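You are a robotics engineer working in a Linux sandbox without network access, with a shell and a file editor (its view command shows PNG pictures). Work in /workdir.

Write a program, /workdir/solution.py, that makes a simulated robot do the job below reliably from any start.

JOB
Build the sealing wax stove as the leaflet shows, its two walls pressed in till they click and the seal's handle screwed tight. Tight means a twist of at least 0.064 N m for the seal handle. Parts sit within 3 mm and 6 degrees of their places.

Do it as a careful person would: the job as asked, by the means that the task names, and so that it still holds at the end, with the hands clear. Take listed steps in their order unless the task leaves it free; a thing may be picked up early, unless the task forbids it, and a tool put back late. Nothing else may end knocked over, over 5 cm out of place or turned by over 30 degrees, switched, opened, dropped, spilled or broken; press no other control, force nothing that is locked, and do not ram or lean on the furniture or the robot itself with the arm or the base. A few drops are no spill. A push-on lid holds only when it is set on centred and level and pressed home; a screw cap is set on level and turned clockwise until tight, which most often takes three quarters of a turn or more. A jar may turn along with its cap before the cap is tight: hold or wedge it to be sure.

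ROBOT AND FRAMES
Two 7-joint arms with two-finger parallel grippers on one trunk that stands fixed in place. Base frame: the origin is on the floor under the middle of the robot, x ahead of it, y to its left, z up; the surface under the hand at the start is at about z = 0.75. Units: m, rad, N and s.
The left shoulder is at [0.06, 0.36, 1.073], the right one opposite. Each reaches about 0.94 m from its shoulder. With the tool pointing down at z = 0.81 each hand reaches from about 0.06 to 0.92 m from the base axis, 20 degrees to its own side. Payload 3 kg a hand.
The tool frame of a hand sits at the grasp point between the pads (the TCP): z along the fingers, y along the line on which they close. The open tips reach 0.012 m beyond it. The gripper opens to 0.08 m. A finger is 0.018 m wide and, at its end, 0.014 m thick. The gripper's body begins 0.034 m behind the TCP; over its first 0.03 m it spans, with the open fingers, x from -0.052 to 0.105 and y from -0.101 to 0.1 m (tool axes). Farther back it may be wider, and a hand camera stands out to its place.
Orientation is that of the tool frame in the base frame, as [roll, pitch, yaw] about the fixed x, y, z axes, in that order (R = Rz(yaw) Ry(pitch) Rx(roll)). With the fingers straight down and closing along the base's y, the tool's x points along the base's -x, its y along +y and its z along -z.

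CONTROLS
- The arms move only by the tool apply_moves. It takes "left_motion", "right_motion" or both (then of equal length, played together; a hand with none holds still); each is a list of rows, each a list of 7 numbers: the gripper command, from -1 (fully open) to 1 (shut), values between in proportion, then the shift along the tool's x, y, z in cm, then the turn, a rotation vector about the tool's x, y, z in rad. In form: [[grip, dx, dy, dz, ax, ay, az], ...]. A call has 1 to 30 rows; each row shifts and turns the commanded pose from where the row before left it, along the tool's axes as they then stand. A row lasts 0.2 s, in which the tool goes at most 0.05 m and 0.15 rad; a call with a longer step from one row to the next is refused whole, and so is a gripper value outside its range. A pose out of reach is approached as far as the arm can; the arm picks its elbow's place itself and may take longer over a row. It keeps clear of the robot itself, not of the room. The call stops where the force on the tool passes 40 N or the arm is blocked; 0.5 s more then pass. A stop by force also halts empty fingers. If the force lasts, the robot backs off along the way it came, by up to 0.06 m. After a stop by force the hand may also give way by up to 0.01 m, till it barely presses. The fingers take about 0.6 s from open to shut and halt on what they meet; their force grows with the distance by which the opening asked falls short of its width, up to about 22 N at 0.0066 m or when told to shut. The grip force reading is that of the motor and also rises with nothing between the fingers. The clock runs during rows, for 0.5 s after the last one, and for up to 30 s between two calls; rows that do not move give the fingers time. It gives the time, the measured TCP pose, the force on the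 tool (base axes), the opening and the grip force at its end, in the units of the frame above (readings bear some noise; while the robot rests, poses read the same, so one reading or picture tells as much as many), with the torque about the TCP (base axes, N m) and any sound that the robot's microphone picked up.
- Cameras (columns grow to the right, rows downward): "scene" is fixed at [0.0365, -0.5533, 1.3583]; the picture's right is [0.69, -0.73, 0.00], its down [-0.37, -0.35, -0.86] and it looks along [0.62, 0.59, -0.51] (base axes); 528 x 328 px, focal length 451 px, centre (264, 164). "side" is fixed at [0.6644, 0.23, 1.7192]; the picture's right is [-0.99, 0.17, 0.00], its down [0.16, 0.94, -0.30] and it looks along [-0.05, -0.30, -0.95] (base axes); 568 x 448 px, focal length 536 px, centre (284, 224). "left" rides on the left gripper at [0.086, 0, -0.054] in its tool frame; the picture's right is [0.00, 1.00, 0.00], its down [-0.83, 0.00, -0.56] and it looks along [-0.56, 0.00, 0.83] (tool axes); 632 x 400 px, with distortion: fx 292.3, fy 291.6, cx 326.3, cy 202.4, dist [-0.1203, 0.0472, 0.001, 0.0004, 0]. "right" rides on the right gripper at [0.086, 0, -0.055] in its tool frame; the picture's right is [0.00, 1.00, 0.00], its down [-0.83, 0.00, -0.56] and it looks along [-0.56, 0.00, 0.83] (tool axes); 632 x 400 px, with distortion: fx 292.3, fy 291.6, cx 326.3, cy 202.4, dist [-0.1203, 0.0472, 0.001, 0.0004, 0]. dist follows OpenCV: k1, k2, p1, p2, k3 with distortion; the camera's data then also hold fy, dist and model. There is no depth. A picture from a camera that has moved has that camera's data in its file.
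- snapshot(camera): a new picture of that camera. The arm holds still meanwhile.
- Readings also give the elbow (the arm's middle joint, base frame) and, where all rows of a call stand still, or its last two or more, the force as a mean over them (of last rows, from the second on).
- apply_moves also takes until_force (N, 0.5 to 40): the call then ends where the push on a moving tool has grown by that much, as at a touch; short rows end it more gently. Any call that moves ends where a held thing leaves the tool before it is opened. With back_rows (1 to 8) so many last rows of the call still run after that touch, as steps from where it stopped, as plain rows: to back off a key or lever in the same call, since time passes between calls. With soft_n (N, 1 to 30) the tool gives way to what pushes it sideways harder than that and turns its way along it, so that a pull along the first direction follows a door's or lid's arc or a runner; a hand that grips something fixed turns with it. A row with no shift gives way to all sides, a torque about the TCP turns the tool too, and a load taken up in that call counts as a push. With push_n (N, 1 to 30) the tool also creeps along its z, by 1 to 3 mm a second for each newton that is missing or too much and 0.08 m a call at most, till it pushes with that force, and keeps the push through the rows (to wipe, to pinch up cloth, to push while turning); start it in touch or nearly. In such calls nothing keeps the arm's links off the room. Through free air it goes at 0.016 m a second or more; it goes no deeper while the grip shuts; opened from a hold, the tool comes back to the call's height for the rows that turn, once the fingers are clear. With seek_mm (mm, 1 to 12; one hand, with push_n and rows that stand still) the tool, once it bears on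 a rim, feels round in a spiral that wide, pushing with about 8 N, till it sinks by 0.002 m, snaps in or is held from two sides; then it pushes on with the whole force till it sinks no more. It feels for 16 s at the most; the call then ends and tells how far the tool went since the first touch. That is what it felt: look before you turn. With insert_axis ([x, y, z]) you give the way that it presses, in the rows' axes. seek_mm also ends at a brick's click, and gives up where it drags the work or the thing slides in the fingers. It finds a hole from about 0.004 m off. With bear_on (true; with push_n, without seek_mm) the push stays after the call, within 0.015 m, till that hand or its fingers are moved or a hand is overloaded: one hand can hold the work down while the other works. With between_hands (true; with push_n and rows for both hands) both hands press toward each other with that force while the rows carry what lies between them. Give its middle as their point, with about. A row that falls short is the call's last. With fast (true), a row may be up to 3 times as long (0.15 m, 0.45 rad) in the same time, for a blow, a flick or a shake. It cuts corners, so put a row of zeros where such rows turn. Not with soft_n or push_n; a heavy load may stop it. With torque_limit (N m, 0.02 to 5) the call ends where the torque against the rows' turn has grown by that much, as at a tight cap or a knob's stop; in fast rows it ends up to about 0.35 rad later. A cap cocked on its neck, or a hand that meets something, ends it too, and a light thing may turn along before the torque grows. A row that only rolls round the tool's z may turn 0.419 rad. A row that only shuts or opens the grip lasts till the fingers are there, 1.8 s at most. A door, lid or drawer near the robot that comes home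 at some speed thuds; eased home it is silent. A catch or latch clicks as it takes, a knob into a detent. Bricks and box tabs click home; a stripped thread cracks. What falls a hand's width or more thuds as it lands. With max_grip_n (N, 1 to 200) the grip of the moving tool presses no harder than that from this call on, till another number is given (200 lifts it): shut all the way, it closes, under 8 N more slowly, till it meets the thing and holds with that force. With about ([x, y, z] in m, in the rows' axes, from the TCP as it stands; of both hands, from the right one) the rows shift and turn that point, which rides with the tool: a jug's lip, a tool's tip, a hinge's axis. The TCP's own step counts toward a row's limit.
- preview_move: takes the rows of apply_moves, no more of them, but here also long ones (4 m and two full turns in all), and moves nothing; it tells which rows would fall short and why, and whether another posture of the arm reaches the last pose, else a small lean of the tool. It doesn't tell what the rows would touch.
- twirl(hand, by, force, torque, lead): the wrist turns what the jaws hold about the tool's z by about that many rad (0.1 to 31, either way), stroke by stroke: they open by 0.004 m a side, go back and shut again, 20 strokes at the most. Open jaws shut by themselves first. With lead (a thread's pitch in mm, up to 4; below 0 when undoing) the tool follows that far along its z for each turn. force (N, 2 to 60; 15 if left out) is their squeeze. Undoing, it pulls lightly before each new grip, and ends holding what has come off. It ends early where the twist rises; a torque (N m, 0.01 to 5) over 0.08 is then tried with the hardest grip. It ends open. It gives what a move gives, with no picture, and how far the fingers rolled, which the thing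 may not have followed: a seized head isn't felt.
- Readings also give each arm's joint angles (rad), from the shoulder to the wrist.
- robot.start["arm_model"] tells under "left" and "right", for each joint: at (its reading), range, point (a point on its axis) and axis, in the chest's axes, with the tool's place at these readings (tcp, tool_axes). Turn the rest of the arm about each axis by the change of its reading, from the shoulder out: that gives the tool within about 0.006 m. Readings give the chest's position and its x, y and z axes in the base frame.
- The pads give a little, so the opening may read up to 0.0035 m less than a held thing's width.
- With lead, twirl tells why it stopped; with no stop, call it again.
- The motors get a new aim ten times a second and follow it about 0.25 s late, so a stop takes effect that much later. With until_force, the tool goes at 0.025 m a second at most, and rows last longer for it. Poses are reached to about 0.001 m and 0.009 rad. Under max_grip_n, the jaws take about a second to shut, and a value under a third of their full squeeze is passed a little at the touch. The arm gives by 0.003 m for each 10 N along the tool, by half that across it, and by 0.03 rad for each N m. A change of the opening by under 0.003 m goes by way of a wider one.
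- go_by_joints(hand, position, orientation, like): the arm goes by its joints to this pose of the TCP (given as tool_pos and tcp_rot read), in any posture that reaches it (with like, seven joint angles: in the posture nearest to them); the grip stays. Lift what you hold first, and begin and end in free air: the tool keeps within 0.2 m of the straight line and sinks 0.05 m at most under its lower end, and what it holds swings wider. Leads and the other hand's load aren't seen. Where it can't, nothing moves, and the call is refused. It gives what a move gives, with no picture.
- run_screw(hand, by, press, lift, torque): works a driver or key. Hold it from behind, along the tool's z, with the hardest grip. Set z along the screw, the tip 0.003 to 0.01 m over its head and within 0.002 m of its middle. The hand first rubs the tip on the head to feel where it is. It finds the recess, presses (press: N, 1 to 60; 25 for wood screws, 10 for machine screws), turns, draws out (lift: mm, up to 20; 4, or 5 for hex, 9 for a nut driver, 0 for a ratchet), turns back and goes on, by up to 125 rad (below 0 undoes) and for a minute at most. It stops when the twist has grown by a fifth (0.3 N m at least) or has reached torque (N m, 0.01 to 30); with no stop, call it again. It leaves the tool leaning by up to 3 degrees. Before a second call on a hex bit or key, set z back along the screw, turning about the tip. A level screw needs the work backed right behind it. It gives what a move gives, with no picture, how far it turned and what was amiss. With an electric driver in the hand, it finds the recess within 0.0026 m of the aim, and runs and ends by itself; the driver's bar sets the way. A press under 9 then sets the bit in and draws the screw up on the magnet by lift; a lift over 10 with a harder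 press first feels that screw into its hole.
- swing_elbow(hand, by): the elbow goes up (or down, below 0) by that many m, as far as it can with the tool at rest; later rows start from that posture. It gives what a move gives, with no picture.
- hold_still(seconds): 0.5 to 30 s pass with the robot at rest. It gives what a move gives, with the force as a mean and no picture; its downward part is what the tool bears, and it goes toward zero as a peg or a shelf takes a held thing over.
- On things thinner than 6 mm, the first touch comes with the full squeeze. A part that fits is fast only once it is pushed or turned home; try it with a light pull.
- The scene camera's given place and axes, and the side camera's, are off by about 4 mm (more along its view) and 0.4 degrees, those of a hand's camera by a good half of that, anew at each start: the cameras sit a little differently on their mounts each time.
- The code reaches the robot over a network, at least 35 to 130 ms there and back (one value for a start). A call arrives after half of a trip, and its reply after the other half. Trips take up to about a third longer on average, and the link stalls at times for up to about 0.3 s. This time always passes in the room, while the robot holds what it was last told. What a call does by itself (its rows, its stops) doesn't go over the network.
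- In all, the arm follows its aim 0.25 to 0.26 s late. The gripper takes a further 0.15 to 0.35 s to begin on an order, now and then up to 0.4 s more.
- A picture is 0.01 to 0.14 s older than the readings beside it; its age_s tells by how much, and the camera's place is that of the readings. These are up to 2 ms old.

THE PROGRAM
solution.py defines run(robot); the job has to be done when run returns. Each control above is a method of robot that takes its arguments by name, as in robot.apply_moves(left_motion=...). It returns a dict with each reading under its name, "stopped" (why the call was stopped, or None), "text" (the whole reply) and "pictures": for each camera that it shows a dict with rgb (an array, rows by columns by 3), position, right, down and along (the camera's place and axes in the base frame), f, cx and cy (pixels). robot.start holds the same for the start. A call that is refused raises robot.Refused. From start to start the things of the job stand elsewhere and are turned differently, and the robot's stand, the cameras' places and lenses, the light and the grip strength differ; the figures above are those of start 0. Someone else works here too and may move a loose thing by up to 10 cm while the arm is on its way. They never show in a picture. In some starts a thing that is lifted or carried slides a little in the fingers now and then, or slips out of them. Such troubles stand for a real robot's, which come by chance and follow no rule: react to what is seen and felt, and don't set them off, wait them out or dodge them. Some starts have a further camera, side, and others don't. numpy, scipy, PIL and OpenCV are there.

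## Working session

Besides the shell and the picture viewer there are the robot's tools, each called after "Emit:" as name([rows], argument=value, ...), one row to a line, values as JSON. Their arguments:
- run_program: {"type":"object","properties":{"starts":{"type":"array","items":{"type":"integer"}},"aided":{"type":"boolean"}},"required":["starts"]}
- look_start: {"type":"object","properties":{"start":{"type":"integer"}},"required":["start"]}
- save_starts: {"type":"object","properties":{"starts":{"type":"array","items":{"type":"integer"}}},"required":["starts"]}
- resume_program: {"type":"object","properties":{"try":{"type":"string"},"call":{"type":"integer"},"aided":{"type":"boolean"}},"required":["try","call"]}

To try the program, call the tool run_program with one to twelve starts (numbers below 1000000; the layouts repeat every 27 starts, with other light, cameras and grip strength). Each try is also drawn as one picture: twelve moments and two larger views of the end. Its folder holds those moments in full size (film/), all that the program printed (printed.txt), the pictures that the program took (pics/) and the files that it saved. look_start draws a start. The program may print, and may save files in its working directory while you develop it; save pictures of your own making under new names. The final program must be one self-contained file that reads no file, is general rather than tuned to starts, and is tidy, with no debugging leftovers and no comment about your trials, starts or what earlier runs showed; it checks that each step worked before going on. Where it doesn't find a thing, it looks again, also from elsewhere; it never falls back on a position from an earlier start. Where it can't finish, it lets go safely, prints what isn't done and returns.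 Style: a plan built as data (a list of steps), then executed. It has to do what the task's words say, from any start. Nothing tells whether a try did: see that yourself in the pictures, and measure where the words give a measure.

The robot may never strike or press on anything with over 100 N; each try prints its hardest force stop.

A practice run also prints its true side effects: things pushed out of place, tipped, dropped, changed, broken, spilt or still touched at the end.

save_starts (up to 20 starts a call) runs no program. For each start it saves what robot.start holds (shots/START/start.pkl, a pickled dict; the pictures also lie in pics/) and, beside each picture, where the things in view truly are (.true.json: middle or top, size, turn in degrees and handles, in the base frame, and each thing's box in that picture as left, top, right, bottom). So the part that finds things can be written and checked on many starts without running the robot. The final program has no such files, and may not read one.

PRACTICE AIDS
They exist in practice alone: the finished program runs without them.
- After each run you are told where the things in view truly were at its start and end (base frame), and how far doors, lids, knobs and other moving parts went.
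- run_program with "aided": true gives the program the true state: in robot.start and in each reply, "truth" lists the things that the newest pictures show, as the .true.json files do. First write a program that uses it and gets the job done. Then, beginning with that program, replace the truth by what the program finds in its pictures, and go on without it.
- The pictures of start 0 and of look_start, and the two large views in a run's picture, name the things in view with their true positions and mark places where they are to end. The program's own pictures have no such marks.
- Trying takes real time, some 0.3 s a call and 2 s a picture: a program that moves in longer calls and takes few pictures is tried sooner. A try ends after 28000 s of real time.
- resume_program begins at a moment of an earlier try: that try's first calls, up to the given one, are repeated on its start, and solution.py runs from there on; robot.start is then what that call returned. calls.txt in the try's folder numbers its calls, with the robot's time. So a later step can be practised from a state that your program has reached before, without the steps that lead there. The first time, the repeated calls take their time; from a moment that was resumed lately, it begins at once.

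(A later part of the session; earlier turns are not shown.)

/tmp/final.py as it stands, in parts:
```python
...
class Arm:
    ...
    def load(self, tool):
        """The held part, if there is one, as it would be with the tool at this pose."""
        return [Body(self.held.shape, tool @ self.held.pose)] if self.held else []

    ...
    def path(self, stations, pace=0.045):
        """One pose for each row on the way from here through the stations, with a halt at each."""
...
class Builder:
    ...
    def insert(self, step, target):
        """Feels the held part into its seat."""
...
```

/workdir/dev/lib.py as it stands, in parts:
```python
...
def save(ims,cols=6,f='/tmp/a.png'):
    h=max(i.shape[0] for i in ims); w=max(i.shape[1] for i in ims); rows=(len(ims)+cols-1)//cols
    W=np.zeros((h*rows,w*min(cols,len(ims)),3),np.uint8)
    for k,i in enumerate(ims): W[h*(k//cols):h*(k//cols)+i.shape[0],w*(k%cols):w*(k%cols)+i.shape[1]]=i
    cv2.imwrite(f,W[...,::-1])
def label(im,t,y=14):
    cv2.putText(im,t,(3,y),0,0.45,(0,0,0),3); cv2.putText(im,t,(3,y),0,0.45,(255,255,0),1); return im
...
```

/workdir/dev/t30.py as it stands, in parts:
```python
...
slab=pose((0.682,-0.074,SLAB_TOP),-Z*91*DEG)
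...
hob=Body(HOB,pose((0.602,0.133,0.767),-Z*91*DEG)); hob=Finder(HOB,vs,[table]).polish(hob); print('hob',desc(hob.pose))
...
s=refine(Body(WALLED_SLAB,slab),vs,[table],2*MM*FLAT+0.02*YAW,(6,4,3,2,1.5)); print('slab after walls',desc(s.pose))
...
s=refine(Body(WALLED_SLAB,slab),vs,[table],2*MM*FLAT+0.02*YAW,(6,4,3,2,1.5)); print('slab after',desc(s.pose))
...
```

View /tmp/a.png

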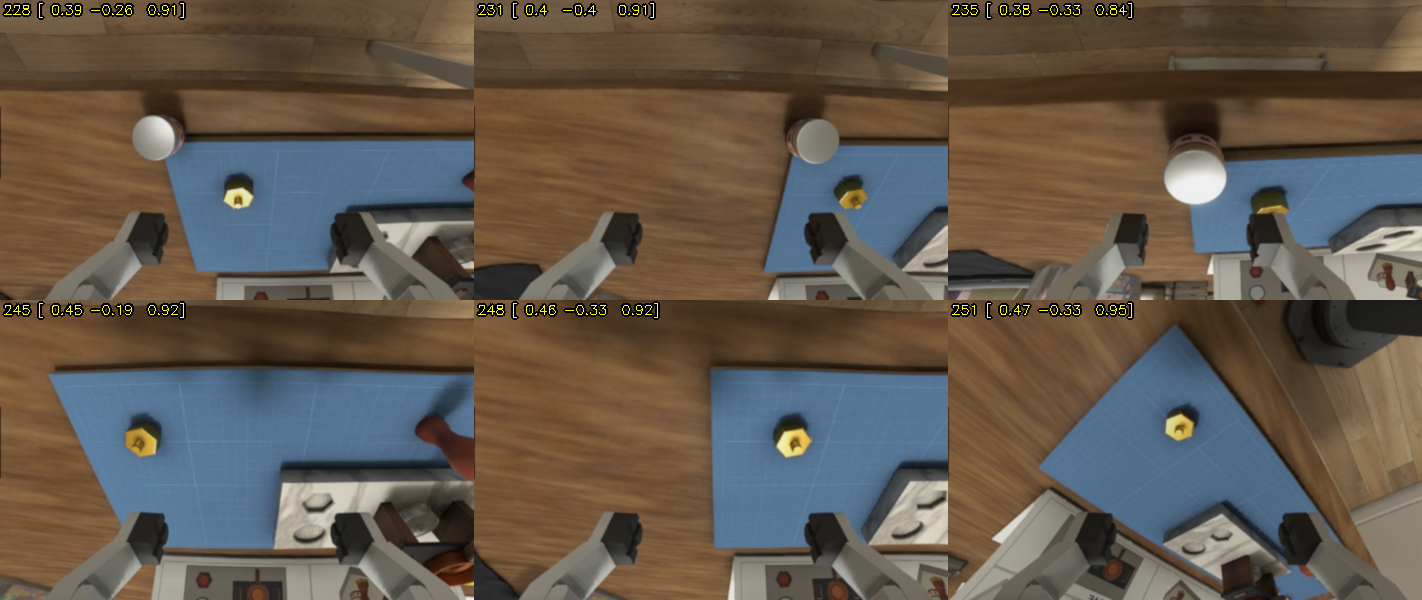

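Emit:
run_program(starts=[117,118,119,120,121,122,123,124,125])

```text
start 117: the program ran to its end; ended at 692 s after 379 calls; force stops 0; side effects: none; picture: runs/030_start117/film.png
truly, at the start (base frame, m): stone slab middle [0.613, -0.139, 0.769], turned -95.0 degrees; tea light middle [0.445, -0.109, 0.767], turned 137.0 degrees; hob plate middle [0.49, 0.085, 0.769], turned -90.0 degrees; melting pan middle [0.586, -0.489, 0.76], turned -55.0 degrees; wax bead pot middle [0.615, -0.418, 0.768], turned 155.0 degrees; six-sided seal head middle [0.44, -0.356, 0.77], turned -45.0 degrees; side wall middle [0.6, 0.115, 0.788], turned -90.0 degrees; side wall middle [0.6, 0.055, 0.788], turned -90.0 degrees; seal handle middle [0.56, -0.338, 0.79], turned 87.0 degrees; blue project board middle [0.545, -0.12, 0.759], turned -90.0 degrees; index card middle [0.74, 0.14, 0.751], turned -87.0 degrees; wax stove leaflet middle [0.785, -0.14, 0.883], turned -90.0 degrees
truly, at the end (base frame, m): stone slab middle [0.613, -0.139, 0.769], turned -96.0 degrees; tea light middle [0.617, -0.097, 0.781], turned 133.0 degrees; hob plate middle [0.616, -0.097, 0.824], turned -95.0 degrees; melting pan middle [0.603, -0.096, 0.825], turned -95.0 degrees; wax bead pot middle [0.63, -0.202, 0.787], turned 75.0 degrees; six-sided seal head middle [0.583, -0.198, 0.784], turned 23.0 degrees; side wall middle [0.62, -0.06, 0.799], turned -96.0 degrees; side wall middle [0.613, -0.134, 0.799], turned -96.0 degrees; seal handle middle [0.583, -0.198, 0.818], turned 86.0 degrees
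Trying again, as the left hand was stopped in row 8 (left hand): the held thing left the tool; the commanded pose is now the measured one.
The stove is built.

start 118: the program ran to its end; ended at 618 s after 326 calls; force stops 0; side effects: none; picture: runs/030_start118/film.png
truly, at the start (base frame, m): stone slab middle [0.504, -0.097, 0.769], turned -95.0 degrees; tea light middle [0.433, -0.287, 0.764], turned 20.0 degrees; hob plate middle [0.491, 0.095, 0.769], turned -89.0 degrees; melting pan middle [0.511, -0.262, 0.769], turned 109.0 degrees; wax bead pot middle [0.516, -0.419, 0.766], turned -4.0 degrees; six-sided seal head middle [0.613, 0.026, 0.77], turned 169.0 degrees; side wall middle [0.6, 0.127, 0.788], turned -89.0 degrees; side wall middle [0.602, 0.067, 0.788], turned -89.0 degrees; seal handle middle [0.596, -0.333, 0.79], turned 132.0 degrees; index card middle [0.74, 0.14, 0.751], turned -87.0 degrees; blue project board middle [0.551, -0.109, 0.759], turned -89.0 degrees; index card middle [0.86, 0.14, 0.751], turned -90.0 degrees; wax stove leaflet middle [0.794, -0.148, 0.883], turned -90.0 degrees
truly, at the end (base frame, m): stone slab middle [0.504, -0.097, 0.769], turned -95.0 degrees; tea light middle [0.508, -0.054, 0.781], turned 21.0 degrees; hob plate middle [0.507, -0.055, 0.824], turned -95.0 degrees; melting pan middle [0.495, -0.054, 0.825], turned -95.0 degrees; wax bead pot middle [0.523, -0.16, 0.787], turned -149.0 degrees; six-sided seal head middle [0.475, -0.156, 0.784], turned 145.0 degrees; side wall middle [0.51, -0.018, 0.799], turned -94.0 degrees; side wall middle [0.504, -0.092, 0.799], turned -95.0 degrees; seal handle middle [0.475, -0.156, 0.818], turned 131.0 degrees
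The stove is built.

start 119: the program ran to its end; ended at 625 s after 337 calls; force stops 0; side effects: none; picture: runs/030_start119/film.png
truly, at the start (base frame, m): stone slab middle [0.701, 0.096, 0.769], turned 90.0 degrees; tea light middle [0.547, -0.1, 0.767], turned -141.0 degrees; hob plate middle [0.597, 0.251, 0.769], turned -91.0 degrees; melting pan middle [0.607, -0.184, 0.769], turned -117.0 degrees; wax bead pot middle [0.747, -0.249, 0.769], turned 180.0 degrees; six-sided seal head middle [0.523, -0.18, 0.765], turned -39.0 degrees; side wall middle [0.707, 0.28, 0.788], turned -91.0 degrees; side wall middle [0.707, 0.22, 0.788], turned -91.0 degrees; seal handle middle [0.725, -0.189, 0.79], turned 130.0 degrees; blue project board middle [0.65, 0.046, 0.759], turned -91.0 degrees; wax stove leaflet middle [0.878, -0.013, 0.883], turned -91.0 degrees
truly, at the end (base frame, m): stone slab middle [0.701, 0.097, 0.769], turned 90.0 degrees; tea light middle [0.7, 0.055, 0.781], turned -139.0 degrees; hob plate middle [0.701, 0.054, 0.824], turned -91.0 degrees; melting pan middle [0.713, 0.054, 0.825], turned 91.0 degrees; wax bead pot middle [0.677, 0.159, 0.787], turned -104.0 degrees; six-sided seal head middle [0.725, 0.159, 0.784], turned 31.0 degrees; side wall middle [0.701, 0.018, 0.799], turned -90.0 degrees; side wall middle [0.701, 0.092, 0.799], turned -90.0 degrees; seal handle middle [0.725, 0.159, 0.818], turned 137.0 degrees
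truly, parts that move: wax warmer switch slides from 0 (shut) to 12 (open) mm: 0 at the start, 0 to 0 on the way, 0 at the end; print key slides from 0 (shut) to 2 (open) mm: -0 at the start, -0 to -0 on the way, -0 at the end; printer power switch slides from 0 (shut) to 12 (open) mm: 0 at the start, 0 to 0 on the way, 0 at the end
The stove is built.

start 120: the program ran to its end; ended at 643 s after 323 calls; force stops 0; side effects: none; picture: runs/030_start120/film.png
truly, at the start (base frame, m): stone slab middle [0.58, -0.044, 0.769], turned 8.0 degrees; tea light middle [0.545, 0.061, 0.767], turned 1.0 degrees; hob plate middle [0.54, 0.285, 0.769], turned -90.0 degrees; melting pan middle [0.57, -0.307, 0.76], turned -20.0 degrees; wax bead pot middle [0.466, -0.187, 0.764], turned 6.0 degrees; six-sided seal head middle [0.543, -0.215, 0.761], turned -158.0 degrees; side wall middle [0.65, 0.315, 0.788], turned -90.0 degrees; side wall middle [0.65, 0.255, 0.788], turned -90.0 degrees; seal handle middle [0.598, -0.177, 0.79], turned -85.0 degrees; blue project board middle [0.595, 0.08, 0.759], turned -90.0 degrees; index card middle [0.79, 0.34, 0.751], turned -87.0 degrees; wax stove leaflet middle [0.831, 0.054, 0.883], turned -92.0 degrees
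truly, at the end (base frame, m): stone slab middle [0.58, -0.044, 0.769], turned 8.0 degrees; tea light middle [0.538, -0.05, 0.781], turned 33.0 degrees; hob plate middle [0.538, -0.05, 0.824], turned 9.0 degrees; melting pan middle [0.539, -0.062, 0.825], turned 7.0 degrees; wax bead pot middle [0.638, -0.011, 0.787], turned -10.0 degrees; six-sided seal head middle [0.645, -0.058, 0.784], turned -113.0 degrees; side wall middle [0.502, -0.055, 0.799], turned -172.0 degrees; side wall middle [0.575, -0.045, 0.799], turned -172.0 degrees; seal handle middle [0.645, -0.058, 0.818], turned -89.0 degrees
truly, parts that move: print key slides from 0 (shut) to 2 (open) mm: -0 at the start, -0 to -0 on the way, -0 at the end; wax warmer switch slides from 0 (shut) to 12 (open) mm: 0 at the start, 0 to 0 on the way, 0 at the end
The stove is built.

start 121: the program ran to its end; ended at 587 s after 311 calls; force stops 0; side effects: none; picture: runs/030_start121/film.png
truly, at the start (base frame, m): stone slab middle [0.575, -0.02, 0.769], turned -90.0 degrees; tea light middle [0.45, -0.002, 0.767], turned -148.0 degrees; hob plate middle [0.49, 0.185, 0.769], turned -90.0 degrees; melting pan middle [0.464, -0.21, 0.769], turned -81.0 degrees; wax bead pot middle [0.529, -0.365, 0.764], turned 15.0 degrees; six-sided seal head middle [0.422, -0.269, 0.761], turned 154.0 degrees; side wall middle [0.6, 0.215, 0.788], turned -90.0 degrees; side wall middle [0.6, 0.155, 0.788], turned -90.0 degrees; seal handle middle [0.446, -0.35, 0.781], turned -128.0 degrees; wax stove leaflet middle [0.783, -0.047, 0.883], turned -91.0 degrees; index card middle [0.74, 0.24, 0.751], turned -87.0 degrees; blue project board middle [0.545, -0.02, 0.759], turned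 -90.0 degrees; index card middle [0.86, 0.24, 0.751], turned -90.0 degrees; night sticker pack middle [0.863, -0.485, 0.771], turned -135.0 degrees; checked sticker pack middle [0.856, -0.51, 0.777], turned -135.0 degrees; tulip sticker pack middle [0.866, -0.492, 0.776], turned -135.0 degrees
truly, at the end (base frame, m): stone slab middle [0.574, -0.02, 0.769], turned -90.0 degrees; tea light middle [0.575, 0.022, 0.781], turned -142.0 degrees; hob plate middle [0.575, 0.022, 0.824], turned -90.0 degrees; melting pan middle [0.562, 0.022, 0.825], turned -91.0 degrees; wax bead pot middle [0.598, -0.083, 0.787], turned -23.0 degrees; six-sided seal head middle [0.55, -0.082, 0.784], turned -151.0 degrees; side wall middle [0.574, -0.015, 0.799], turned -90.0 degrees; side wall middle [0.575, 0.059, 0.799], turned -90.0 degrees; seal handle middle [0.55, -0.082, 0.818], turned -119.0 degrees
truly, parts that move: print key slides from 0 (shut) to 2 (open) mm: -0 at the start, -0 to -0 on the way, -0 at the end
The stove is built.

start 122: the program ran to its end; ended at 616 s after 326 calls; force stops 0; side effects: none; picture: runs/030_start122/film.png
truly, at the start (base frame, m): stone slab middle [0.676, 0.101, 0.769], turned -88.0 degrees; tea light middle [0.625, -0.082, 0.767], turned -126.0 degrees; hob plate middle [0.583, 0.303, 0.769], turned -88.0 degrees; melting pan middle [0.532, -0.062, 0.765], turned -2.0 degrees; wax bead pot middle [0.75, -0.032, 0.773], turned 120.0 degrees; six-sided seal head middle [0.573, 0.222, 0.77], turned 42.0 degrees; side wall middle [0.691, 0.337, 0.788], turned -88.0 degrees; side wall middle [0.694, 0.277, 0.788], turned -88.0 degrees; seal handle middle [0.66, -0.164, 0.79], turned 106.0 degrees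; blue project board middle [0.646, 0.1, 0.759], turned -88.0 degrees; index card middle [0.84, 0.34, 0.751], turned -87.0 degrees; wax stove leaflet middle [0.885, 0.06, 0.883], turned -90.0 degrees
truly, at the end (base frame, m): stone slab middle [0.675, 0.101, 0.769], turned -88.0 degrees; tea light middle [0.674, 0.143, 0.781], turned -107.0 degrees; hob plate middle [0.674, 0.143, 0.824], turned -88.0 degrees; melting pan middle [0.661, 0.142, 0.825], turned -88.0 degrees; wax bead pot middle [0.701, 0.04, 0.787], turned -147.0 degrees; six-sided seal head middle [0.654, 0.038, 0.784], turned 152.0 degrees; side wall middle [0.672, 0.18, 0.799], turned -88.0 degrees; side wall middle [0.675, 0.106, 0.799], turned -88.0 degrees; seal handle middle [0.654, 0.038, 0.818], turned 110.0 degrees
truly, parts that move: print key slides from 0 (shut) to 2 (open) mm: -0 at the start, -0 to -0 on the way, -0 at the end; wax warmer switch slides from 0 (shut) to 12 (open) mm: 0 at the start, 0 to 0 on the way, 0 at the end
The stove is built.

start 123: the program ran to its end; ended at 575 s after 317 calls; force stops 0; side effects: none; picture: runs/030_start123/film.png
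truly, at the start (base frame, m): stone slab middle [0.581, 0.001, 0.769], turned -90.0 degrees; tea light middle [0.483, 0.003, 0.767], turned 142.0 degrees; hob plate middle [0.497, 0.207, 0.769], turned -90.0 degrees; melting pan middle [0.501, -0.366, 0.76], turned -27.0 degrees; wax bead pot middle [0.429, -0.129, 0.769], turned -166.0 degrees; six-sided seal head middle [0.56, 0.137, 0.77], turned 173.0 degrees; side wall middle [0.607, 0.236, 0.788], turned -90.0 degrees; side wall middle [0.607, 0.176, 0.788], turned -90.0 degrees; seal handle middle [0.425, -0.25, 0.781], turned -56.0 degrees; wax stove leaflet middle [0.793, -0.151, 0.883], turned -91.0 degrees; index card middle [0.74, 0.24, 0.751], turned -87.0 degrees; blue project board middle [0.551, 0.002, 0.759], turned -90.0 degrees; index card middle [0.86, 0.24, 0.751], turned -90.0 degrees; night sticker pack middle [0.863, -0.485, 0.771], turned -135.0 degrees; tulip sticker pack middle [0.866, -0.492, 0.776], turned -135.0 degrees; rosebud sticker pack middle [0.865, -0.497, 0.777], turned -135.0 degrees
truly, at the end (base frame, m): stone slab middle [0.58, 0.002, 0.769], turned -90.0 degrees; tea light middle [0.58, 0.044, 0.781], turned 149.0 degrees; hob plate middle [0.58, 0.043, 0.824], turned -90.0 degrees; melting pan middle [0.568, 0.043, 0.825], turned -90.0 degrees; wax bead pot middle [0.604, -0.061, 0.787], turned 157.0 degrees; six-sided seal head middle [0.556, -0.06, 0.784], turned 151.0 degrees; side wall middle [0.58, 0.081, 0.799], turned -90.0 degrees; side wall middle [0.58, 0.007, 0.799], turned -90.0 degrees; seal handle middle [0.556, -0.06, 0.818], turned -59.0 degrees
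truly, parts that move: wax warmer switch slides from 0 (shut) to 12 (open) mm: 0 at the start, 0 to 0 on the way, 0 at the end
The stove is built.

start 124: the program ran to its end; ended at 581 s after 316 calls; force stops 0; side effects: none; picture: runs/030_start124/film.png
truly, at the start (base frame, m): stone slab middle [0.677, -0.109, 0.769], turned -90.0 degrees; tea light middle [0.524, -0.221, 0.763], turned -178.0 degrees; hob plate middle [0.591, 0.095, 0.769], turned -90.0 degrees; melting pan middle [0.732, -0.278, 0.769], turned 89.0 degrees; wax bead pot middle [0.525, -0.356, 0.769], turned 25.0 degrees; six-sided seal head middle [0.516, -0.104, 0.761], turned 88.0 degrees; side wall middle [0.7, 0.126, 0.788], turned -90.0 degrees; side wall middle [0.701, 0.066, 0.788], turned -90.0 degrees; seal handle middle [0.725, -0.416, 0.781], turned -76.0 degrees; blue project board middle [0.647, -0.109, 0.759], turned -90.0 degrees
truly, at the end (base frame, m): stone slab middle [0.677, -0.109, 0.769], turned -89.0 degrees; tea light middle [0.676, -0.067, 0.781], turned -176.0 degrees; hob plate middle [0.677, -0.067, 0.824], turned -89.0 degrees; melting pan middle [0.664, -0.067, 0.825], turned -90.0 degrees; wax bead pot middle [0.703, -0.171, 0.787], turned -6.0 degrees; six-sided seal head middle [0.654, -0.171, 0.784], turned 150.0 degrees; side wall middle [0.677, -0.03, 0.799], turned -90.0 degrees; side wall middle [0.677, -0.104, 0.799], turned -90.0 degrees; seal handle middle [0.654, -0.171, 0.818], turned -78.0 degrees
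truly, parts that move: print key slides from 0 (shut) to 2 (open) mm: -0 at the start, -0 to -0 on the way, -0 at the end
The stove is built.

start 125: the program ran to its end; ended at 571 s after 316 calls; force stops 0; side effects: none; picture: runs/030_start125/film.png
truly, at the start (base frame, m): stone slab middle [0.634, 0.006, 0.769], turned -88.0 degrees; tea light middle [0.53, 0.072, 0.767], turned 92.0 degrees; hob plate middle [0.543, 0.208, 0.769], turned -88.0 degrees; melting pan middle [0.531, -0.039, 0.769], turned -119.0 degrees; wax bead pot middle [0.661, -0.372, 0.764], turned 7.0 degrees; six-sided seal head middle [0.512, -0.304, 0.761], turned -41.0 degrees; side wall middle [0.652, 0.241, 0.788], turned -88.0 degrees; side wall middle [0.654, 0.181, 0.788], turned -88.0 degrees; seal handle middle [0.594, -0.175, 0.79], turned 87.0 degrees; blue project board middle [0.604, 0.005, 0.759], turned -88.0 degrees; index card middle [0.79, 0.24, 0.751], turned -87.0 degrees; wax stove leaflet middle [0.835, -0.04, 0.883], turned -90.0 degrees
truly, at the end (base frame, m): stone slab middle [0.634, 0.005, 0.769], turned -88.0 degrees; tea light middle [0.633, 0.048, 0.781], turned 93.0 degrees; hob plate middle [0.634, 0.047, 0.824], turned -88.0 degrees; melting pan middle [0.62, 0.047, 0.825], turned -87.0 degrees; wax bead pot middle [0.661, -0.056, 0.787], turned 81.0 degrees; six-sided seal head middle [0.613, -0.057, 0.784], turned 31.0 degrees; side wall middle [0.634, 0.01, 0.799], turned -88.0 degrees; side wall middle [0.632, 0.084, 0.799], turned -88.0 degrees; seal handle middle [0.613, -0.057, 0.818], turned 90.0 degrees
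The stove is built.
```

```bash
cd /workdir; cmp solution.py dev/final_v2.py && echo same; ls runs | tail -10 | tr '\n' ' '; cat runs/030_start117/printed.txt; awk 'length>130' solution.py
```

```text
same
029_start116 030_start117 030_start118 030_start119 030_start120 030_start121 030_start122 030_start123 030_start124 030_start125 Trying again, as the left hand was stopped in row 8 (left hand): the held thing left the tool; the commanded pose is now the measured one.
The stove is built.
        guesses = [seat, *finder.sweep(perched, (2.5 * MM, 2.5 * MM, depth / 2, 0.06, 0.06, 0.03), 0.4 * FREE_SPREAD, colours=0.3)]
```

Emit:
run_program(starts=[126,127,128,129,130,131,132,133,134])

```text
start 126: the program ran to its end; ended at 641 s after 339 calls; force stops 0; side effects: none; picture: runs/031_start126/film.png
truly, at the start (base frame, m): stone slab middle [0.718, -0.06, 0.769], turned -89.0 degrees; tea light middle [0.604, -0.022, 0.767], turned -140.0 degrees; hob plate middle [0.631, 0.144, 0.769], turned -89.0 degrees; melting pan middle [0.579, -0.105, 0.773], turned 69.0 degrees; wax bead pot middle [0.731, -0.369, 0.766], turned 0.0 degrees; six-sided seal head middle [0.732, -0.436, 0.761], turned 63.0 degrees; side wall middle [0.74, 0.175, 0.788], turned -89.0 degrees; side wall middle [0.741, 0.115, 0.788], turned -89.0 degrees; seal handle middle [0.661, -0.189, 0.79], turned -84.0 degrees; blue project board middle [0.688, -0.06, 0.759], turned -89.0 degrees; index card middle [0.89, 0.19, 0.751], turned -87.0 degrees
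truly, at the end (base frame, m): stone slab middle [0.717, -0.06, 0.769], turned -89.0 degrees; tea light middle [0.716, -0.018, 0.781], turned -137.0 degrees; hob plate middle [0.716, -0.018, 0.824], turned -89.0 degrees; melting pan middle [0.704, -0.018, 0.825], turned -89.0 degrees; wax bead pot middle [0.742, -0.122, 0.787], turned -94.0 degrees; six-sided seal head middle [0.694, -0.123, 0.784], turned 91.0 degrees; side wall middle [0.716, 0.019, 0.799], turned -89.0 degrees; side wall middle [0.717, -0.055, 0.799], turned -89.0 degrees; seal handle middle [0.694, -0.123, 0.818], turned -84.0 degrees
truly, parts that move: print key slides from 0 (shut) to 2 (open) mm: -0 at the start, -0 to -0 on the way, -0 at the end
The stove is built.

start 127: the program ran to its end; ended at 577 s after 314 calls; force stops 0; side effects: none; picture: runs/031_start127/film.png
truly, at the start (base frame, m): stone slab middle [0.685, 0.092, 0.769], turned -90.0 degrees; tea light middle [0.536, 0.206, 0.764], turned -140.0 degrees; hob plate middle [0.6, 0.297, 0.769], turned -90.0 degrees; melting pan middle [0.702, -0.228, 0.76], turned -63.0 degrees; wax bead pot middle [0.592, -0.259, 0.764], turned 122.0 degrees; six-sided seal head middle [0.731, -0.074, 0.77], turned 144.0 degrees; side wall middle [0.71, 0.327, 0.788], turned -90.0 degrees; side wall middle [0.71, 0.267, 0.788], turned -90.0 degrees; seal handle middle [0.563, -0.174, 0.79], turned 77.0 degrees; blue project board middle [0.655, 0.092, 0.759], turned -90.0 degrees
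truly, at the end (base frame, m): stone slab middle [0.685, 0.092, 0.769], turned -90.0 degrees; tea light middle [0.684, 0.134, 0.781], turned -106.0 degrees; hob plate middle [0.685, 0.134, 0.824], turned -90.0 degrees; melting pan middle [0.672, 0.133, 0.825], turned -89.0 degrees; wax bead pot middle [0.708, 0.03, 0.787], turned 77.0 degrees; six-sided seal head middle [0.661, 0.03, 0.784], turned 149.0 degrees; side wall middle [0.685, 0.171, 0.799], turned -90.0 degrees; side wall middle [0.685, 0.097, 0.799], turned -90.0 degrees; seal handle middle [0.661, 0.03, 0.818], turned 83.0 degrees
truly, parts that move: print key slides from 0 (shut) to 2 (open) mm: -0 at the start, -0 to -0 on the way, -0 at the end; printer power switch slides from 0 (shut) to 12 (open) mm: 0 at the start, 0 to 0 on the way, 0 at the end; wax warmer switch slides from 0 (shut) to 12 (open) mm: 0 at the start, 0 to 0 on the way, 0 at the end
The stove is built.

start 128: the program ran to its end; ended at 625 s after 372 calls; force stops 0; side effects: none; picture: runs/031_start128/film.png
truly, at the start (base frame, m): stone slab middle [0.682, -0.074, 0.769], turned -91.0 degrees; tea light middle [0.533, -0.1, 0.764], turned -42.0 degrees; hob plate middle [0.602, 0.133, 0.769], turned -91.0 degrees; melting pan middle [0.539, -0.215, 0.771], turned 78.0 degrees; wax bead pot middle [0.507, -0.348, 0.764], turned 109.0 degrees; six-sided seal head middle [0.627, -0.222, 0.77], turned -36.0 degrees; side wall middle [0.712, 0.16, 0.788], turned -91.0 degrees; side wall middle [0.711, 0.1, 0.788], turned -91.0 degrees; seal handle middle [0.748, -0.295, 0.79], turned -142.0 degrees; blue project board middle [0.652, -0.074, 0.759], turned -91.0 degrees; index card middle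 [0.84, 0.19, 0.751], turned -87.0 degrees; wax stove leaflet middle [0.893, -0.093, 0.883], turned -89.0 degrees; index card middle [0.96, 0.19, 0.751], turned -90.0 degrees
truly, at the end (base frame, m): stone slab middle [0.682, -0.074, 0.769], turned -91.0 degrees; tea light middle [0.683, -0.032, 0.781], turned 15.0 degrees; hob plate middle [0.682, -0.032, 0.824], turned -91.0 degrees; melting pan middle [0.67, -0.032, 0.825], turned -91.0 degrees; wax bead pot middle [0.704, -0.137, 0.787], turned 62.0 degrees; six-sided seal head middle [0.656, -0.136, 0.784], turned -31.0 degrees; side wall middle [0.682, -0.069, 0.799], turned -91.0 degrees; side wall middle [0.683, 0.005, 0.799], turned -91.0 degrees; seal handle middle [0.656, -0.136, 0.818], turned -142.0 degrees
Trying again, as the seal head is no longer where it was.
Trying again, as the right hand was stopped in row 10 (right hand): the held thing left the tool; the commanded pose is now the measured one.
The stove is built.

start 129: the program ran to its end; ended at 598 s after 316 calls; force stops 0; side effects: none; picture: runs/031_start129/film.png
truly, at the start (base frame, m): stone slab middle [0.525, 0.08, 0.769], turned -90.0 degrees; tea light middle [0.482, -0.061, 0.767], turned 85.0 degrees; hob plate middle [0.44, 0.285, 0.769], turned -90.0 degrees; melting pan middle [0.567, -0.257, 0.76], turned 17.0 degrees; wax bead pot middle [0.373, 0.019, 0.769], turned 129.0 degrees; six-sided seal head middle [0.52, -0.142, 0.77], turned -75.0 degrees; side wall middle [0.55, 0.315, 0.788], turned -90.0 degrees; side wall middle [0.55, 0.255, 0.788], turned -90.0 degrees; seal handle middle [0.463, -0.234, 0.781], turned -12.0 degrees; blue project board middle [0.495, 0.08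, 0.759], turned -90.0 degrees; index card middle [0.69, 0.34, 0.751], turned -87.0 degrees; wax stove leaflet middle [0.741, 0.033, 0.883], turned -89.0 degrees; index card middle [0.81, 0.34, 0.751], turned -90.0 degrees
truly, at the end (base frame, m): stone slab middle [0.524, 0.08, 0.769], turned -90.0 degrees; tea light middle [0.524, 0.122, 0.781], turned 36.0 degrees; hob plate middle [0.524, 0.122, 0.824], turned -90.0 degrees; melting pan middle [0.511, 0.122, 0.825], turned -90.0 degrees; wax bead pot middle [0.548, 0.019, 0.787], turned 103.0 degrees; six-sided seal head middle [0.501, 0.018, 0.784], turned -89.0 degrees; side wall middle [0.524, 0.085, 0.799], turned -90.0 degrees; side wall middle [0.524, 0.159, 0.799], turned -90.0 degrees; seal handle middle [0.501, 0.018, 0.818], turned -15.0 degrees
The stove is built.

start 130: the program ran to its end; ended at 607 s after 334 calls; force stops 0; side effects: none; picture: runs/031_start130/film.png
truly, at the start (base frame, m): stone slab middle [0.755, -0.018, 0.769], turned -78.0 degrees; tea light middle [0.572, -0.107, 0.763], turned -41.0 degrees; hob plate middle [0.64, 0.185, 0.769], turned -90.0 degrees; melting pan middle [0.731, -0.245, 0.769], turned -23.0 degrees; wax bead pot middle [0.6, -0.043, 0.773], turned -11.0 degrees; six-sided seal head middle [0.799, -0.35, 0.761], turned 138.0 degrees; side wall middle [0.75, 0.215, 0.788], turned -90.0 degrees; side wall middle [0.75, 0.155, 0.788], turned -90.0 degrees; seal handle middle [0.729, -0.173, 0.79], turned 0.0 degrees; blue project board middle [0.695, -0.02, 0.759], turned -90.0 degrees; index card middle [0.89, 0.24, 0.751], turned -87.0 degrees; wax stove leaflet middle [0.935, -0.04, 0.883], turned -90.0 degrees
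truly, at the end (base frame, m): stone slab middle [0.753, -0.019, 0.769], turned -77.0 degrees; tea light middle [0.744, 0.022, 0.781], turned 17.0 degrees; hob plate middle [0.743, 0.022, 0.824], turned 103.0 degrees; melting pan middle [0.731, 0.019, 0.825], turned -76.0 degrees; wax bead pot middle [0.79, -0.073, 0.787], turned -38.0 degrees; six-sided seal head middle [0.743, -0.084, 0.784], turned 41.0 degrees; side wall middle [0.751, -0.014, 0.799], turned -77.0 degrees; side wall middle [0.735, 0.058, 0.799], turned -77.0 degrees; seal handle middle [0.743, -0.084, 0.818], turned 1.0 degrees
Trying again, as the seal head is no longer where it was.
The stove is built.

start 131: the program ran to its end; ended at 649 s after 360 calls; force stops 0; side effects: none; picture: runs/031_start131/film.png
truly, at the start (base frame, m): stone slab middle [0.675, 0.079, 0.769], turned -91.0 degrees; tea light middle [0.625, -0.095, 0.767], turned -161.0 degrees; hob plate middle [0.595, 0.286, 0.769], turned -91.0 degrees; melting pan middle [0.624, -0.224, 0.76], turned -15.0 degrees; wax bead pot middle [0.561, -0.054, 0.773], turned 169.0 degrees; six-sided seal head middle [0.565, 0.046, 0.77], turned -77.0 degrees; side wall middle [0.705, 0.313, 0.788], turned -91.0 degrees; side wall middle [0.704, 0.253, 0.788], turned -91.0 degrees; seal handle middle [0.681, -0.236, 0.762], turned 8.0 degrees; blue project board middle [0.645, 0.08, 0.759], turned -91.0 degrees; wax stove leaflet middle [0.874, 0.049, 0.883], turned -90.0 degrees
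truly, at the end (base frame, m): stone slab middle [0.674, 0.079, 0.769], turned -92.0 degrees; tea light middle [0.675, 0.122, 0.781], turned -95.0 degrees; hob plate middle [0.676, 0.121, 0.824], turned -92.0 degrees; melting pan middle [0.663, 0.122, 0.825], turned -93.0 degrees; wax bead pot middle [0.696, 0.016, 0.787], turned -112.0 degrees; six-sided seal head middle [0.649, 0.018, 0.784], turned -92.0 degrees; side wall middle [0.674, 0.084, 0.799], turned -91.0 degrees; side wall middle [0.676, 0.158, 0.799], turned -92.0 degrees; seal handle middle [0.649, 0.018, 0.818], turned -41.0 degrees
Trying again, as the tea light is no longer where it was.
The stove is built.

start 132: the program ran to its end; ended at 628 s after 328 calls; force stops 0; side effects: none; picture: runs/031_start132/film.png
truly, at the start (base frame, m): stone slab middle [0.706, 0.09, 0.769], turned 0.0 degrees; tea light middle [0.648, -0.046, 0.767], turned -60.0 degrees; hob plate middle [0.651, 0.242, 0.769], turned -90.0 degrees; melting pan middle [0.71, -0.199, 0.769], turned 9.0 degrees; wax bead pot middle [0.799, -0.23, 0.773], turned 56.0 degrees; six-sided seal head middle [0.767, -0.009, 0.77], turned -161.0 degrees; side wall middle [0.76, 0.272, 0.788], turned -90.0 degrees; side wall middle [0.761, 0.212, 0.788], turned -90.0 degrees; seal handle middle [0.571, -0.057, 0.781], turned -23.0 degrees; blue project board middle [0.706, 0.037, 0.759], turned -90.0 degrees; index card middle [0.89, 0.29, 0.751], turned -87.0 degrees
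truly, at the end (base frame, m): stone slab middle [0.706, 0.09, 0.769], turned 1.0 degrees; tea light middle [0.664, 0.089, 0.781], turned -56.0 degrees; hob plate middle [0.664, 0.09, 0.824], turned 0.0 degrees; melting pan middle [0.664, 0.078, 0.825], turned 1.0 degrees; wax bead pot middle [0.767, 0.115, 0.787], turned 154.0 degrees; six-sided seal head middle [0.768, 0.067, 0.784], turned -121.0 degrees; side wall middle [0.627, 0.089, 0.799], turned -180.0 degrees; side wall middle [0.701, 0.09, 0.799], turned -180.0 degrees; seal handle middle [0.768, 0.067, 0.818], turned -19.0 degrees
truly, parts that move: print key slides from 0 (shut) to 2 (open) mm: -0 at the start, -0 to -0 on the way, -0 at the end; printer power switch slides from 0 (shut) to 12 (open) mm: 0 at the start, 0 to 0 on the way, 0 at the end; wax warmer switch slides from 0 (shut) to 12 (open) mm: 0 at the start, 0 to 0 on the way, 0 at the end
The stove is built.

start 133: the program ran to its end; ended at 588 s after 304 calls; force stops 0; side effects: none; picture: runs/031_start133/film.png
truly, at the start (base frame, m): stone slab middle [0.584, -0.066, 0.769], turned -91.0 degrees; tea light middle [0.489, -0.125, 0.767], turned -175.0 degrees; hob plate middle [0.501, 0.139, 0.769], turned -91.0 degrees; melting pan middle [0.614, -0.421, 0.76], turned -127.0 degrees; wax bead pot middle [0.556, -0.202, 0.773], turned 62.0 degrees; six-sided seal head middle [0.481, 0.038, 0.77], turned 116.0 degrees; side wall middle [0.612, 0.168, 0.788], turned -91.0 degrees; side wall middle [0.611, 0.108, 0.788], turned -91.0 degrees; seal handle middle [0.427, -0.318, 0.781], turned -164.0 degrees; index card middle [0.74, 0.19, 0.751], turned -87.0 degrees; blue project board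 middle [0.554, -0.066, 0.759], turned -91.0 degrees; wax stove leaflet middle [0.785, -0.09, 0.883], turned -90.0 degrees; index card middle [0.86, 0.19, 0.751], turned -90.0 degrees
truly, at the end (base frame, m): stone slab middle [0.584, -0.066, 0.769], turned -91.0 degrees; tea light middle [0.584, -0.024, 0.781], turned 178.0 degrees; hob plate middle [0.584, -0.024, 0.824], turned -91.0 degrees; melting pan middle [0.571, -0.025, 0.825], turned -90.0 degrees; wax bead pot middle [0.607, -0.129, 0.787], turned -54.0 degrees; six-sided seal head middle [0.559, -0.128, 0.784], turned -152.0 degrees; side wall middle [0.584, -0.061, 0.799], turned -91.0 degrees; side wall middle [0.585, 0.013, 0.799], turned -90.0 degrees; seal handle middle [0.559, -0.128, 0.818], turned -161.0 degrees
truly, parts that move: wax warmer switch slides from 0 (shut) to 12 (open) mm: 0 at the start, 0 to 0 on the way, 0 at the end
The stove is built.

start 134: the program ran to its end; ended at 641 s after 328 calls; force stops 0; side effects: none; picture: runs/031_start134/film.png
truly, at the start (base frame, m): stone slab middle [0.524, -0.05, 0.769], turned -93.0 degrees; tea light middle [0.525, 0.083, 0.767], turned 98.0 degrees; hob plate middle [0.449, 0.158, 0.769], turned -93.0 degrees; melting pan middle [0.569, -0.221, 0.769], turned 179.0 degrees; wax bead pot middle [0.58, -0.375, 0.764], turned -162.0 degrees; six-sided seal head middle [0.485, -0.371, 0.761], turned -52.0 degrees; side wall middle [0.56, 0.183, 0.788], turned -93.0 degrees; side wall middle [0.557, 0.123, 0.788], turned -93.0 degrees; seal handle middle [0.438, -0.224, 0.79], turned 89.0 degrees; index card middle [0.69, 0.19, 0.751], turned -87.0 degrees; wax stove leaflet middle [0.735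, -0.09, 0.883], turned -90.0 degrees; index card middle [0.81, 0.19, 0.751], turned -90.0 degrees; print key middle [0.985, 0.152, 0.814], slid to -0.0 (shut 0.0, open 0.002); blue project board middle [0.494, -0.049, 0.759], turned -93.0 degrees; printer power switch middle [1.0, 0.204, 0.813], slid to 0.0 (shut 0.0, open 0.012); label printer middle [1.004, 0.18, 0.779], turned -90.0 degrees
truly, at the end (base frame, m): stone slab middle [0.522, -0.051, 0.769], turned -94.0 degrees; tea light middle [0.525, -0.009, 0.781], turned 12.0 degrees; hob plate middle [0.524, -0.01, 0.824], turned -94.0 degrees; melting pan middle [0.511, -0.01, 0.825], turned -93.0 degrees; wax bead pot middle [0.541, -0.115, 0.787], turned 157.0 degrees; six-sided seal head middle [0.493, -0.112, 0.784], turned 27.0 degrees; side wall middle [0.522, -0.046, 0.799], turned -94.0 degrees; side wall middle [0.527, 0.028, 0.799], turned -95.0 degrees; seal handle middle [0.493, -0.112, 0.818], turned 85.0 degrees
truly, parts that move: print key slides from 0 (shut) to 2 (open) mm: -0 at the start, -0 to -0 on the way, -0 at the end; printer power switch slides from 0 (shut) to 12 (open) mm: 0 at the start, 0 to 0 on the way, 0 at the end
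The stove is built.
```

```bash
cd /workdir; cat > dev/ends.py <<'E'
import numpy as np, sys
# slab(x,y,yaw) light hob(x,y,yaw) pan(x,y,yaw) pot head(x,y,yaw) wallA wallB handle ; mm, deg
D={
125:((634,5,-88),(633,48),(634,47,-88),(620,47,-87),(661,-56),(613,-57,31),(634,10,-88),(632,84,-88),(613,-57)),
126:((717,-60,-89),(716,-18),(716,-18,-89),(704,-18,-89),(742,-122),(694,-123,91),(717,-55,-89),(716,19,-89),(694,-123)),
127:((685,92,-90),(684,134),(685,134,-90),(672,133,-89),(708,30),(661,30,149),(685,97,-90),(685,171,-90),(661,30)),
128:((682,-74,-91),(683,-32),(682,-32,-91),(670,-32,-91),(704,-137),(656,-136,-31),(682,-69,-91),(683,5,-91),(656,-136)),
129:((524,80,-90),(524,122),(524,122,-90),(511,122,-90),(548,19),(501,18,-89),(524,85,-90),(524,159,-90),(501,18)),
130:((753,-19,-77),(744,22),(743,22,103),(731,19,-76),(790,-73),(743,-84,41),(751,-14,-77),(735,58,-77),(743,-84)),
131:((674,79,-92),(675,122),(676,121,-92),(663,122,-93),(696,16),(649,18,-92),(674,84,-91),(676,158,-92),(649,18)),
132:((706,90,1),(664,89),(664,90,0),(664,78,1),(767,115),(768,67,-121),(701,90,-180),(627,89,-180),(768,67)),
133:((584,-66,-91),(584,-24),(584,-24,-91),(571,-25,-90),(607,-129),(559,-128,-152),(584,-61,-91),(585,13,-90),(559,-128)),
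134:((522,-51,-94),(525,-9),(524,-10,-94),(511,-10,-93),(541,-115),(493,-112,27),(522,-46,-94),(527,28,-95),(493,-112)),
}
G=[(-42,0),(-42,0),(-42,-12.5),(62,24),(62,-24),(-5,0),(-79,0),(62,-24)]; P=[0,180,360,0,60,180,180,0]
for s,(sl,*ps) in D.items():
    a=np.radians(sl[2]); R=np.array([[np.cos(a),np.sin(a)],[-np.sin(a),np.cos(a)]])
    d=[np.hypot(*(R@(np.array(p[:2])-sl[:2])-g)) for p,g in zip(ps,G)]
    y=[abs((p[2]-sl[2]+m/2)%m-m/2) for p,m in zip(ps,P) if m]
    print(s,'max off %.1f mm'%max(d),'max turn %.0f deg'%max(y))
E
python dev/ends.py; for s in 128 130 131; do echo $s; ls runs/031_start$s/pics | grep png | wc -l; done
```

```text
125 max off 1.5 mm max turn 1 deg
126 max off 0.6 mm max turn 0 deg
127 max off 1.1 mm max turn 1 deg
128 max off 1.1 mm max turn 0 deg
129 max off 1.0 mm max turn 1 deg
130 max off 1.1 mm max turn 2 deg
131 max off 1.2 mm max turn 1 deg
132 max off 1.3 mm max turn 2 deg
133 max off 1.7 mm max turn 1 deg
134 max off 2.3 mm max turn 1 deg
128
98
130
89
131
91
```

View /workdir/runs/031_start128/film.png

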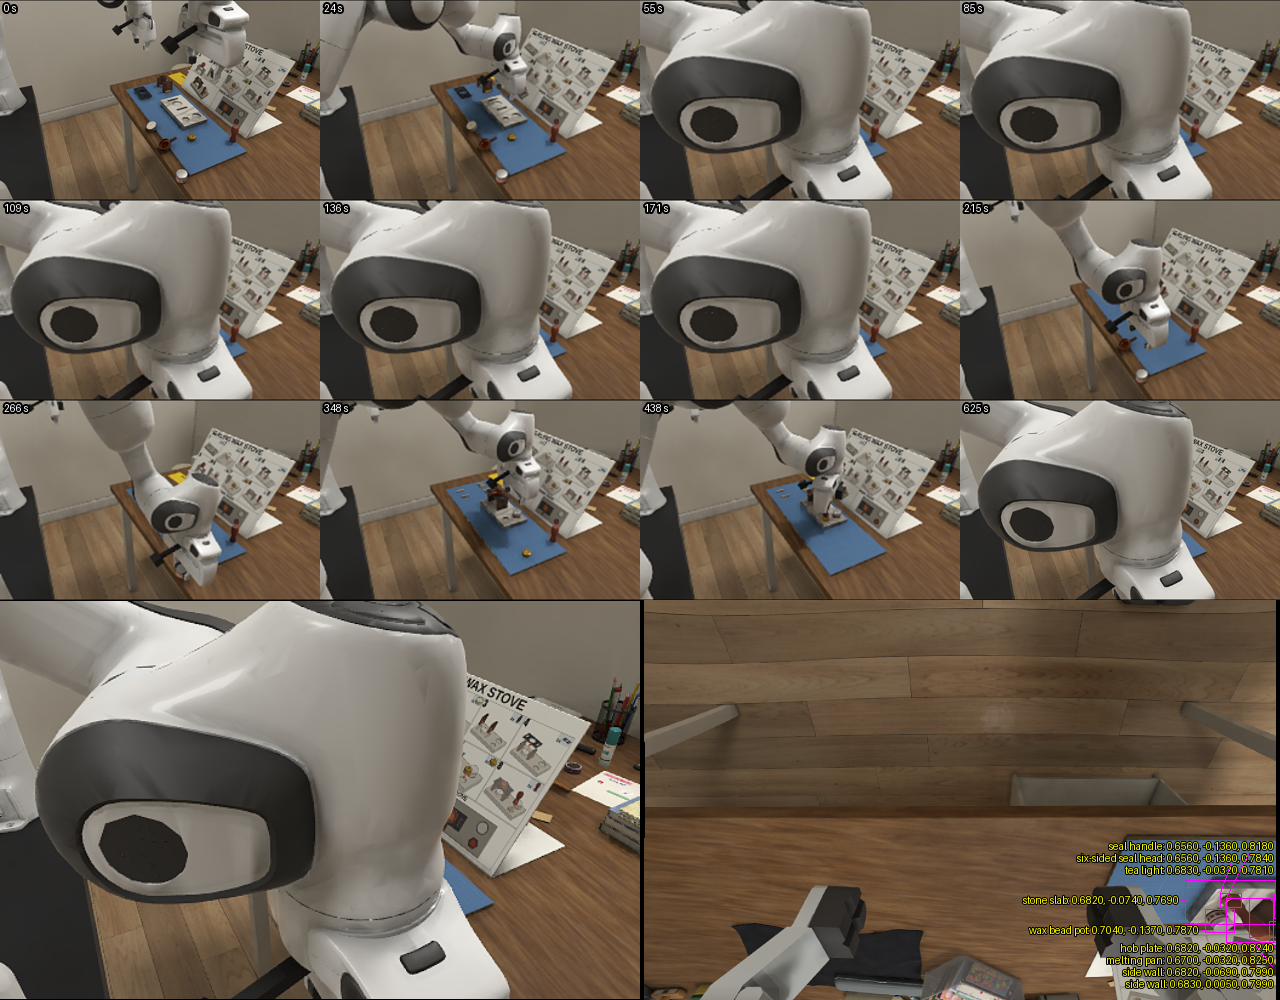

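```bash
cd /workdir/dev; cat > /tmp/v.py <<'E'
import sys,os; sys.path.insert(0,'/workdir/dev')
from lib import *
# pictures taken low over a part (just before a grasp), in order, for the tries with retries
for run in ('029_start109','031_start128','031_start130','031_start131'):
    out=[]
    for f in sorted(glob.glob(f'/workdir/runs/{run}/pics/*_[lr]*.json')):
        p=json.load(open(f))
        if p['position'][2]<0.875: out.append('%s(%.2f,%.2f,%.3f)'%(os.path.basename(f)[:5],*p['position']))
    print(run,' '.join(out))
E
python /tmp/v.py
```

```text
029_start109 062_l(0.29,-0.04,0.862) 172_r(0.44,0.21,0.847) 205_r(0.44,0.21,0.848) 239_l(0.52,0.03,0.873)
031_start128 061_l(0.44,-0.09,0.856) 171_l(0.60,0.22,0.849) 236_r(0.43,-0.35,0.870) 267_r(0.58,-0.29,0.859) 297_r(0.58,-0.39,0.858) 333_r(0.61,-0.22,0.859) 342_r(0.61,-0.06,0.868)
031_start130 061_l(0.48,-0.12,0.847) 107_l(0.66,-0.04,0.871) 167_l(0.64,0.10,0.849) 201_r(0.77,-0.32,0.843) 234_r(0.51,-0.03,0.865) 243_r(0.72,-0.03,0.868) 264_r(0.74,-0.41,0.849) 295_r(0.71,-0.48,0.850) 304_r(0.68,-0.02,0.869)
031_start131 068_l(0.54,-0.10,0.853) 088_l(0.62,-0.09,0.837) 098_l(0.61,0.05,0.841) 196_l(0.60,0.37,0.849) 229_r(0.55,-0.28,0.837) 265_l(0.48,-0.04,0.864) 274_l(0.68,-0.06,0.868) 297_l(0.50,-0.02,0.846) 305_l(0.57,-0.03,0.847) 330_r(0.68,-0.36,0.807)
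```

```bash
cd /workdir/dev; cat > /tmp/v.py <<'E'
import sys,os; sys.path.insert(0,'/workdir/dev')
from lib import *
ims=[]
def add(run,n):
    fs=sorted(glob.glob(f'/workdir/runs/{run}/pics/*_[lr]*.png')); k=[i for i,f in enumerate(fs) if os.path.basename(f).startswith('%03d'%n)][0]
    for f in fs[k-1:k+3]:
        ims.append(label(cv2.resize(cv2.imread(f)[...,::-1].copy(),(395,250)),run[-3:]+' '+os.path.basename(f)[:5]))
add('029_start109',172); add('031_start128',267); add('031_start130',264); add('031_start131',68)
save(ims,4)
E
python /tmp/v.py
```

```text
(no output)
```

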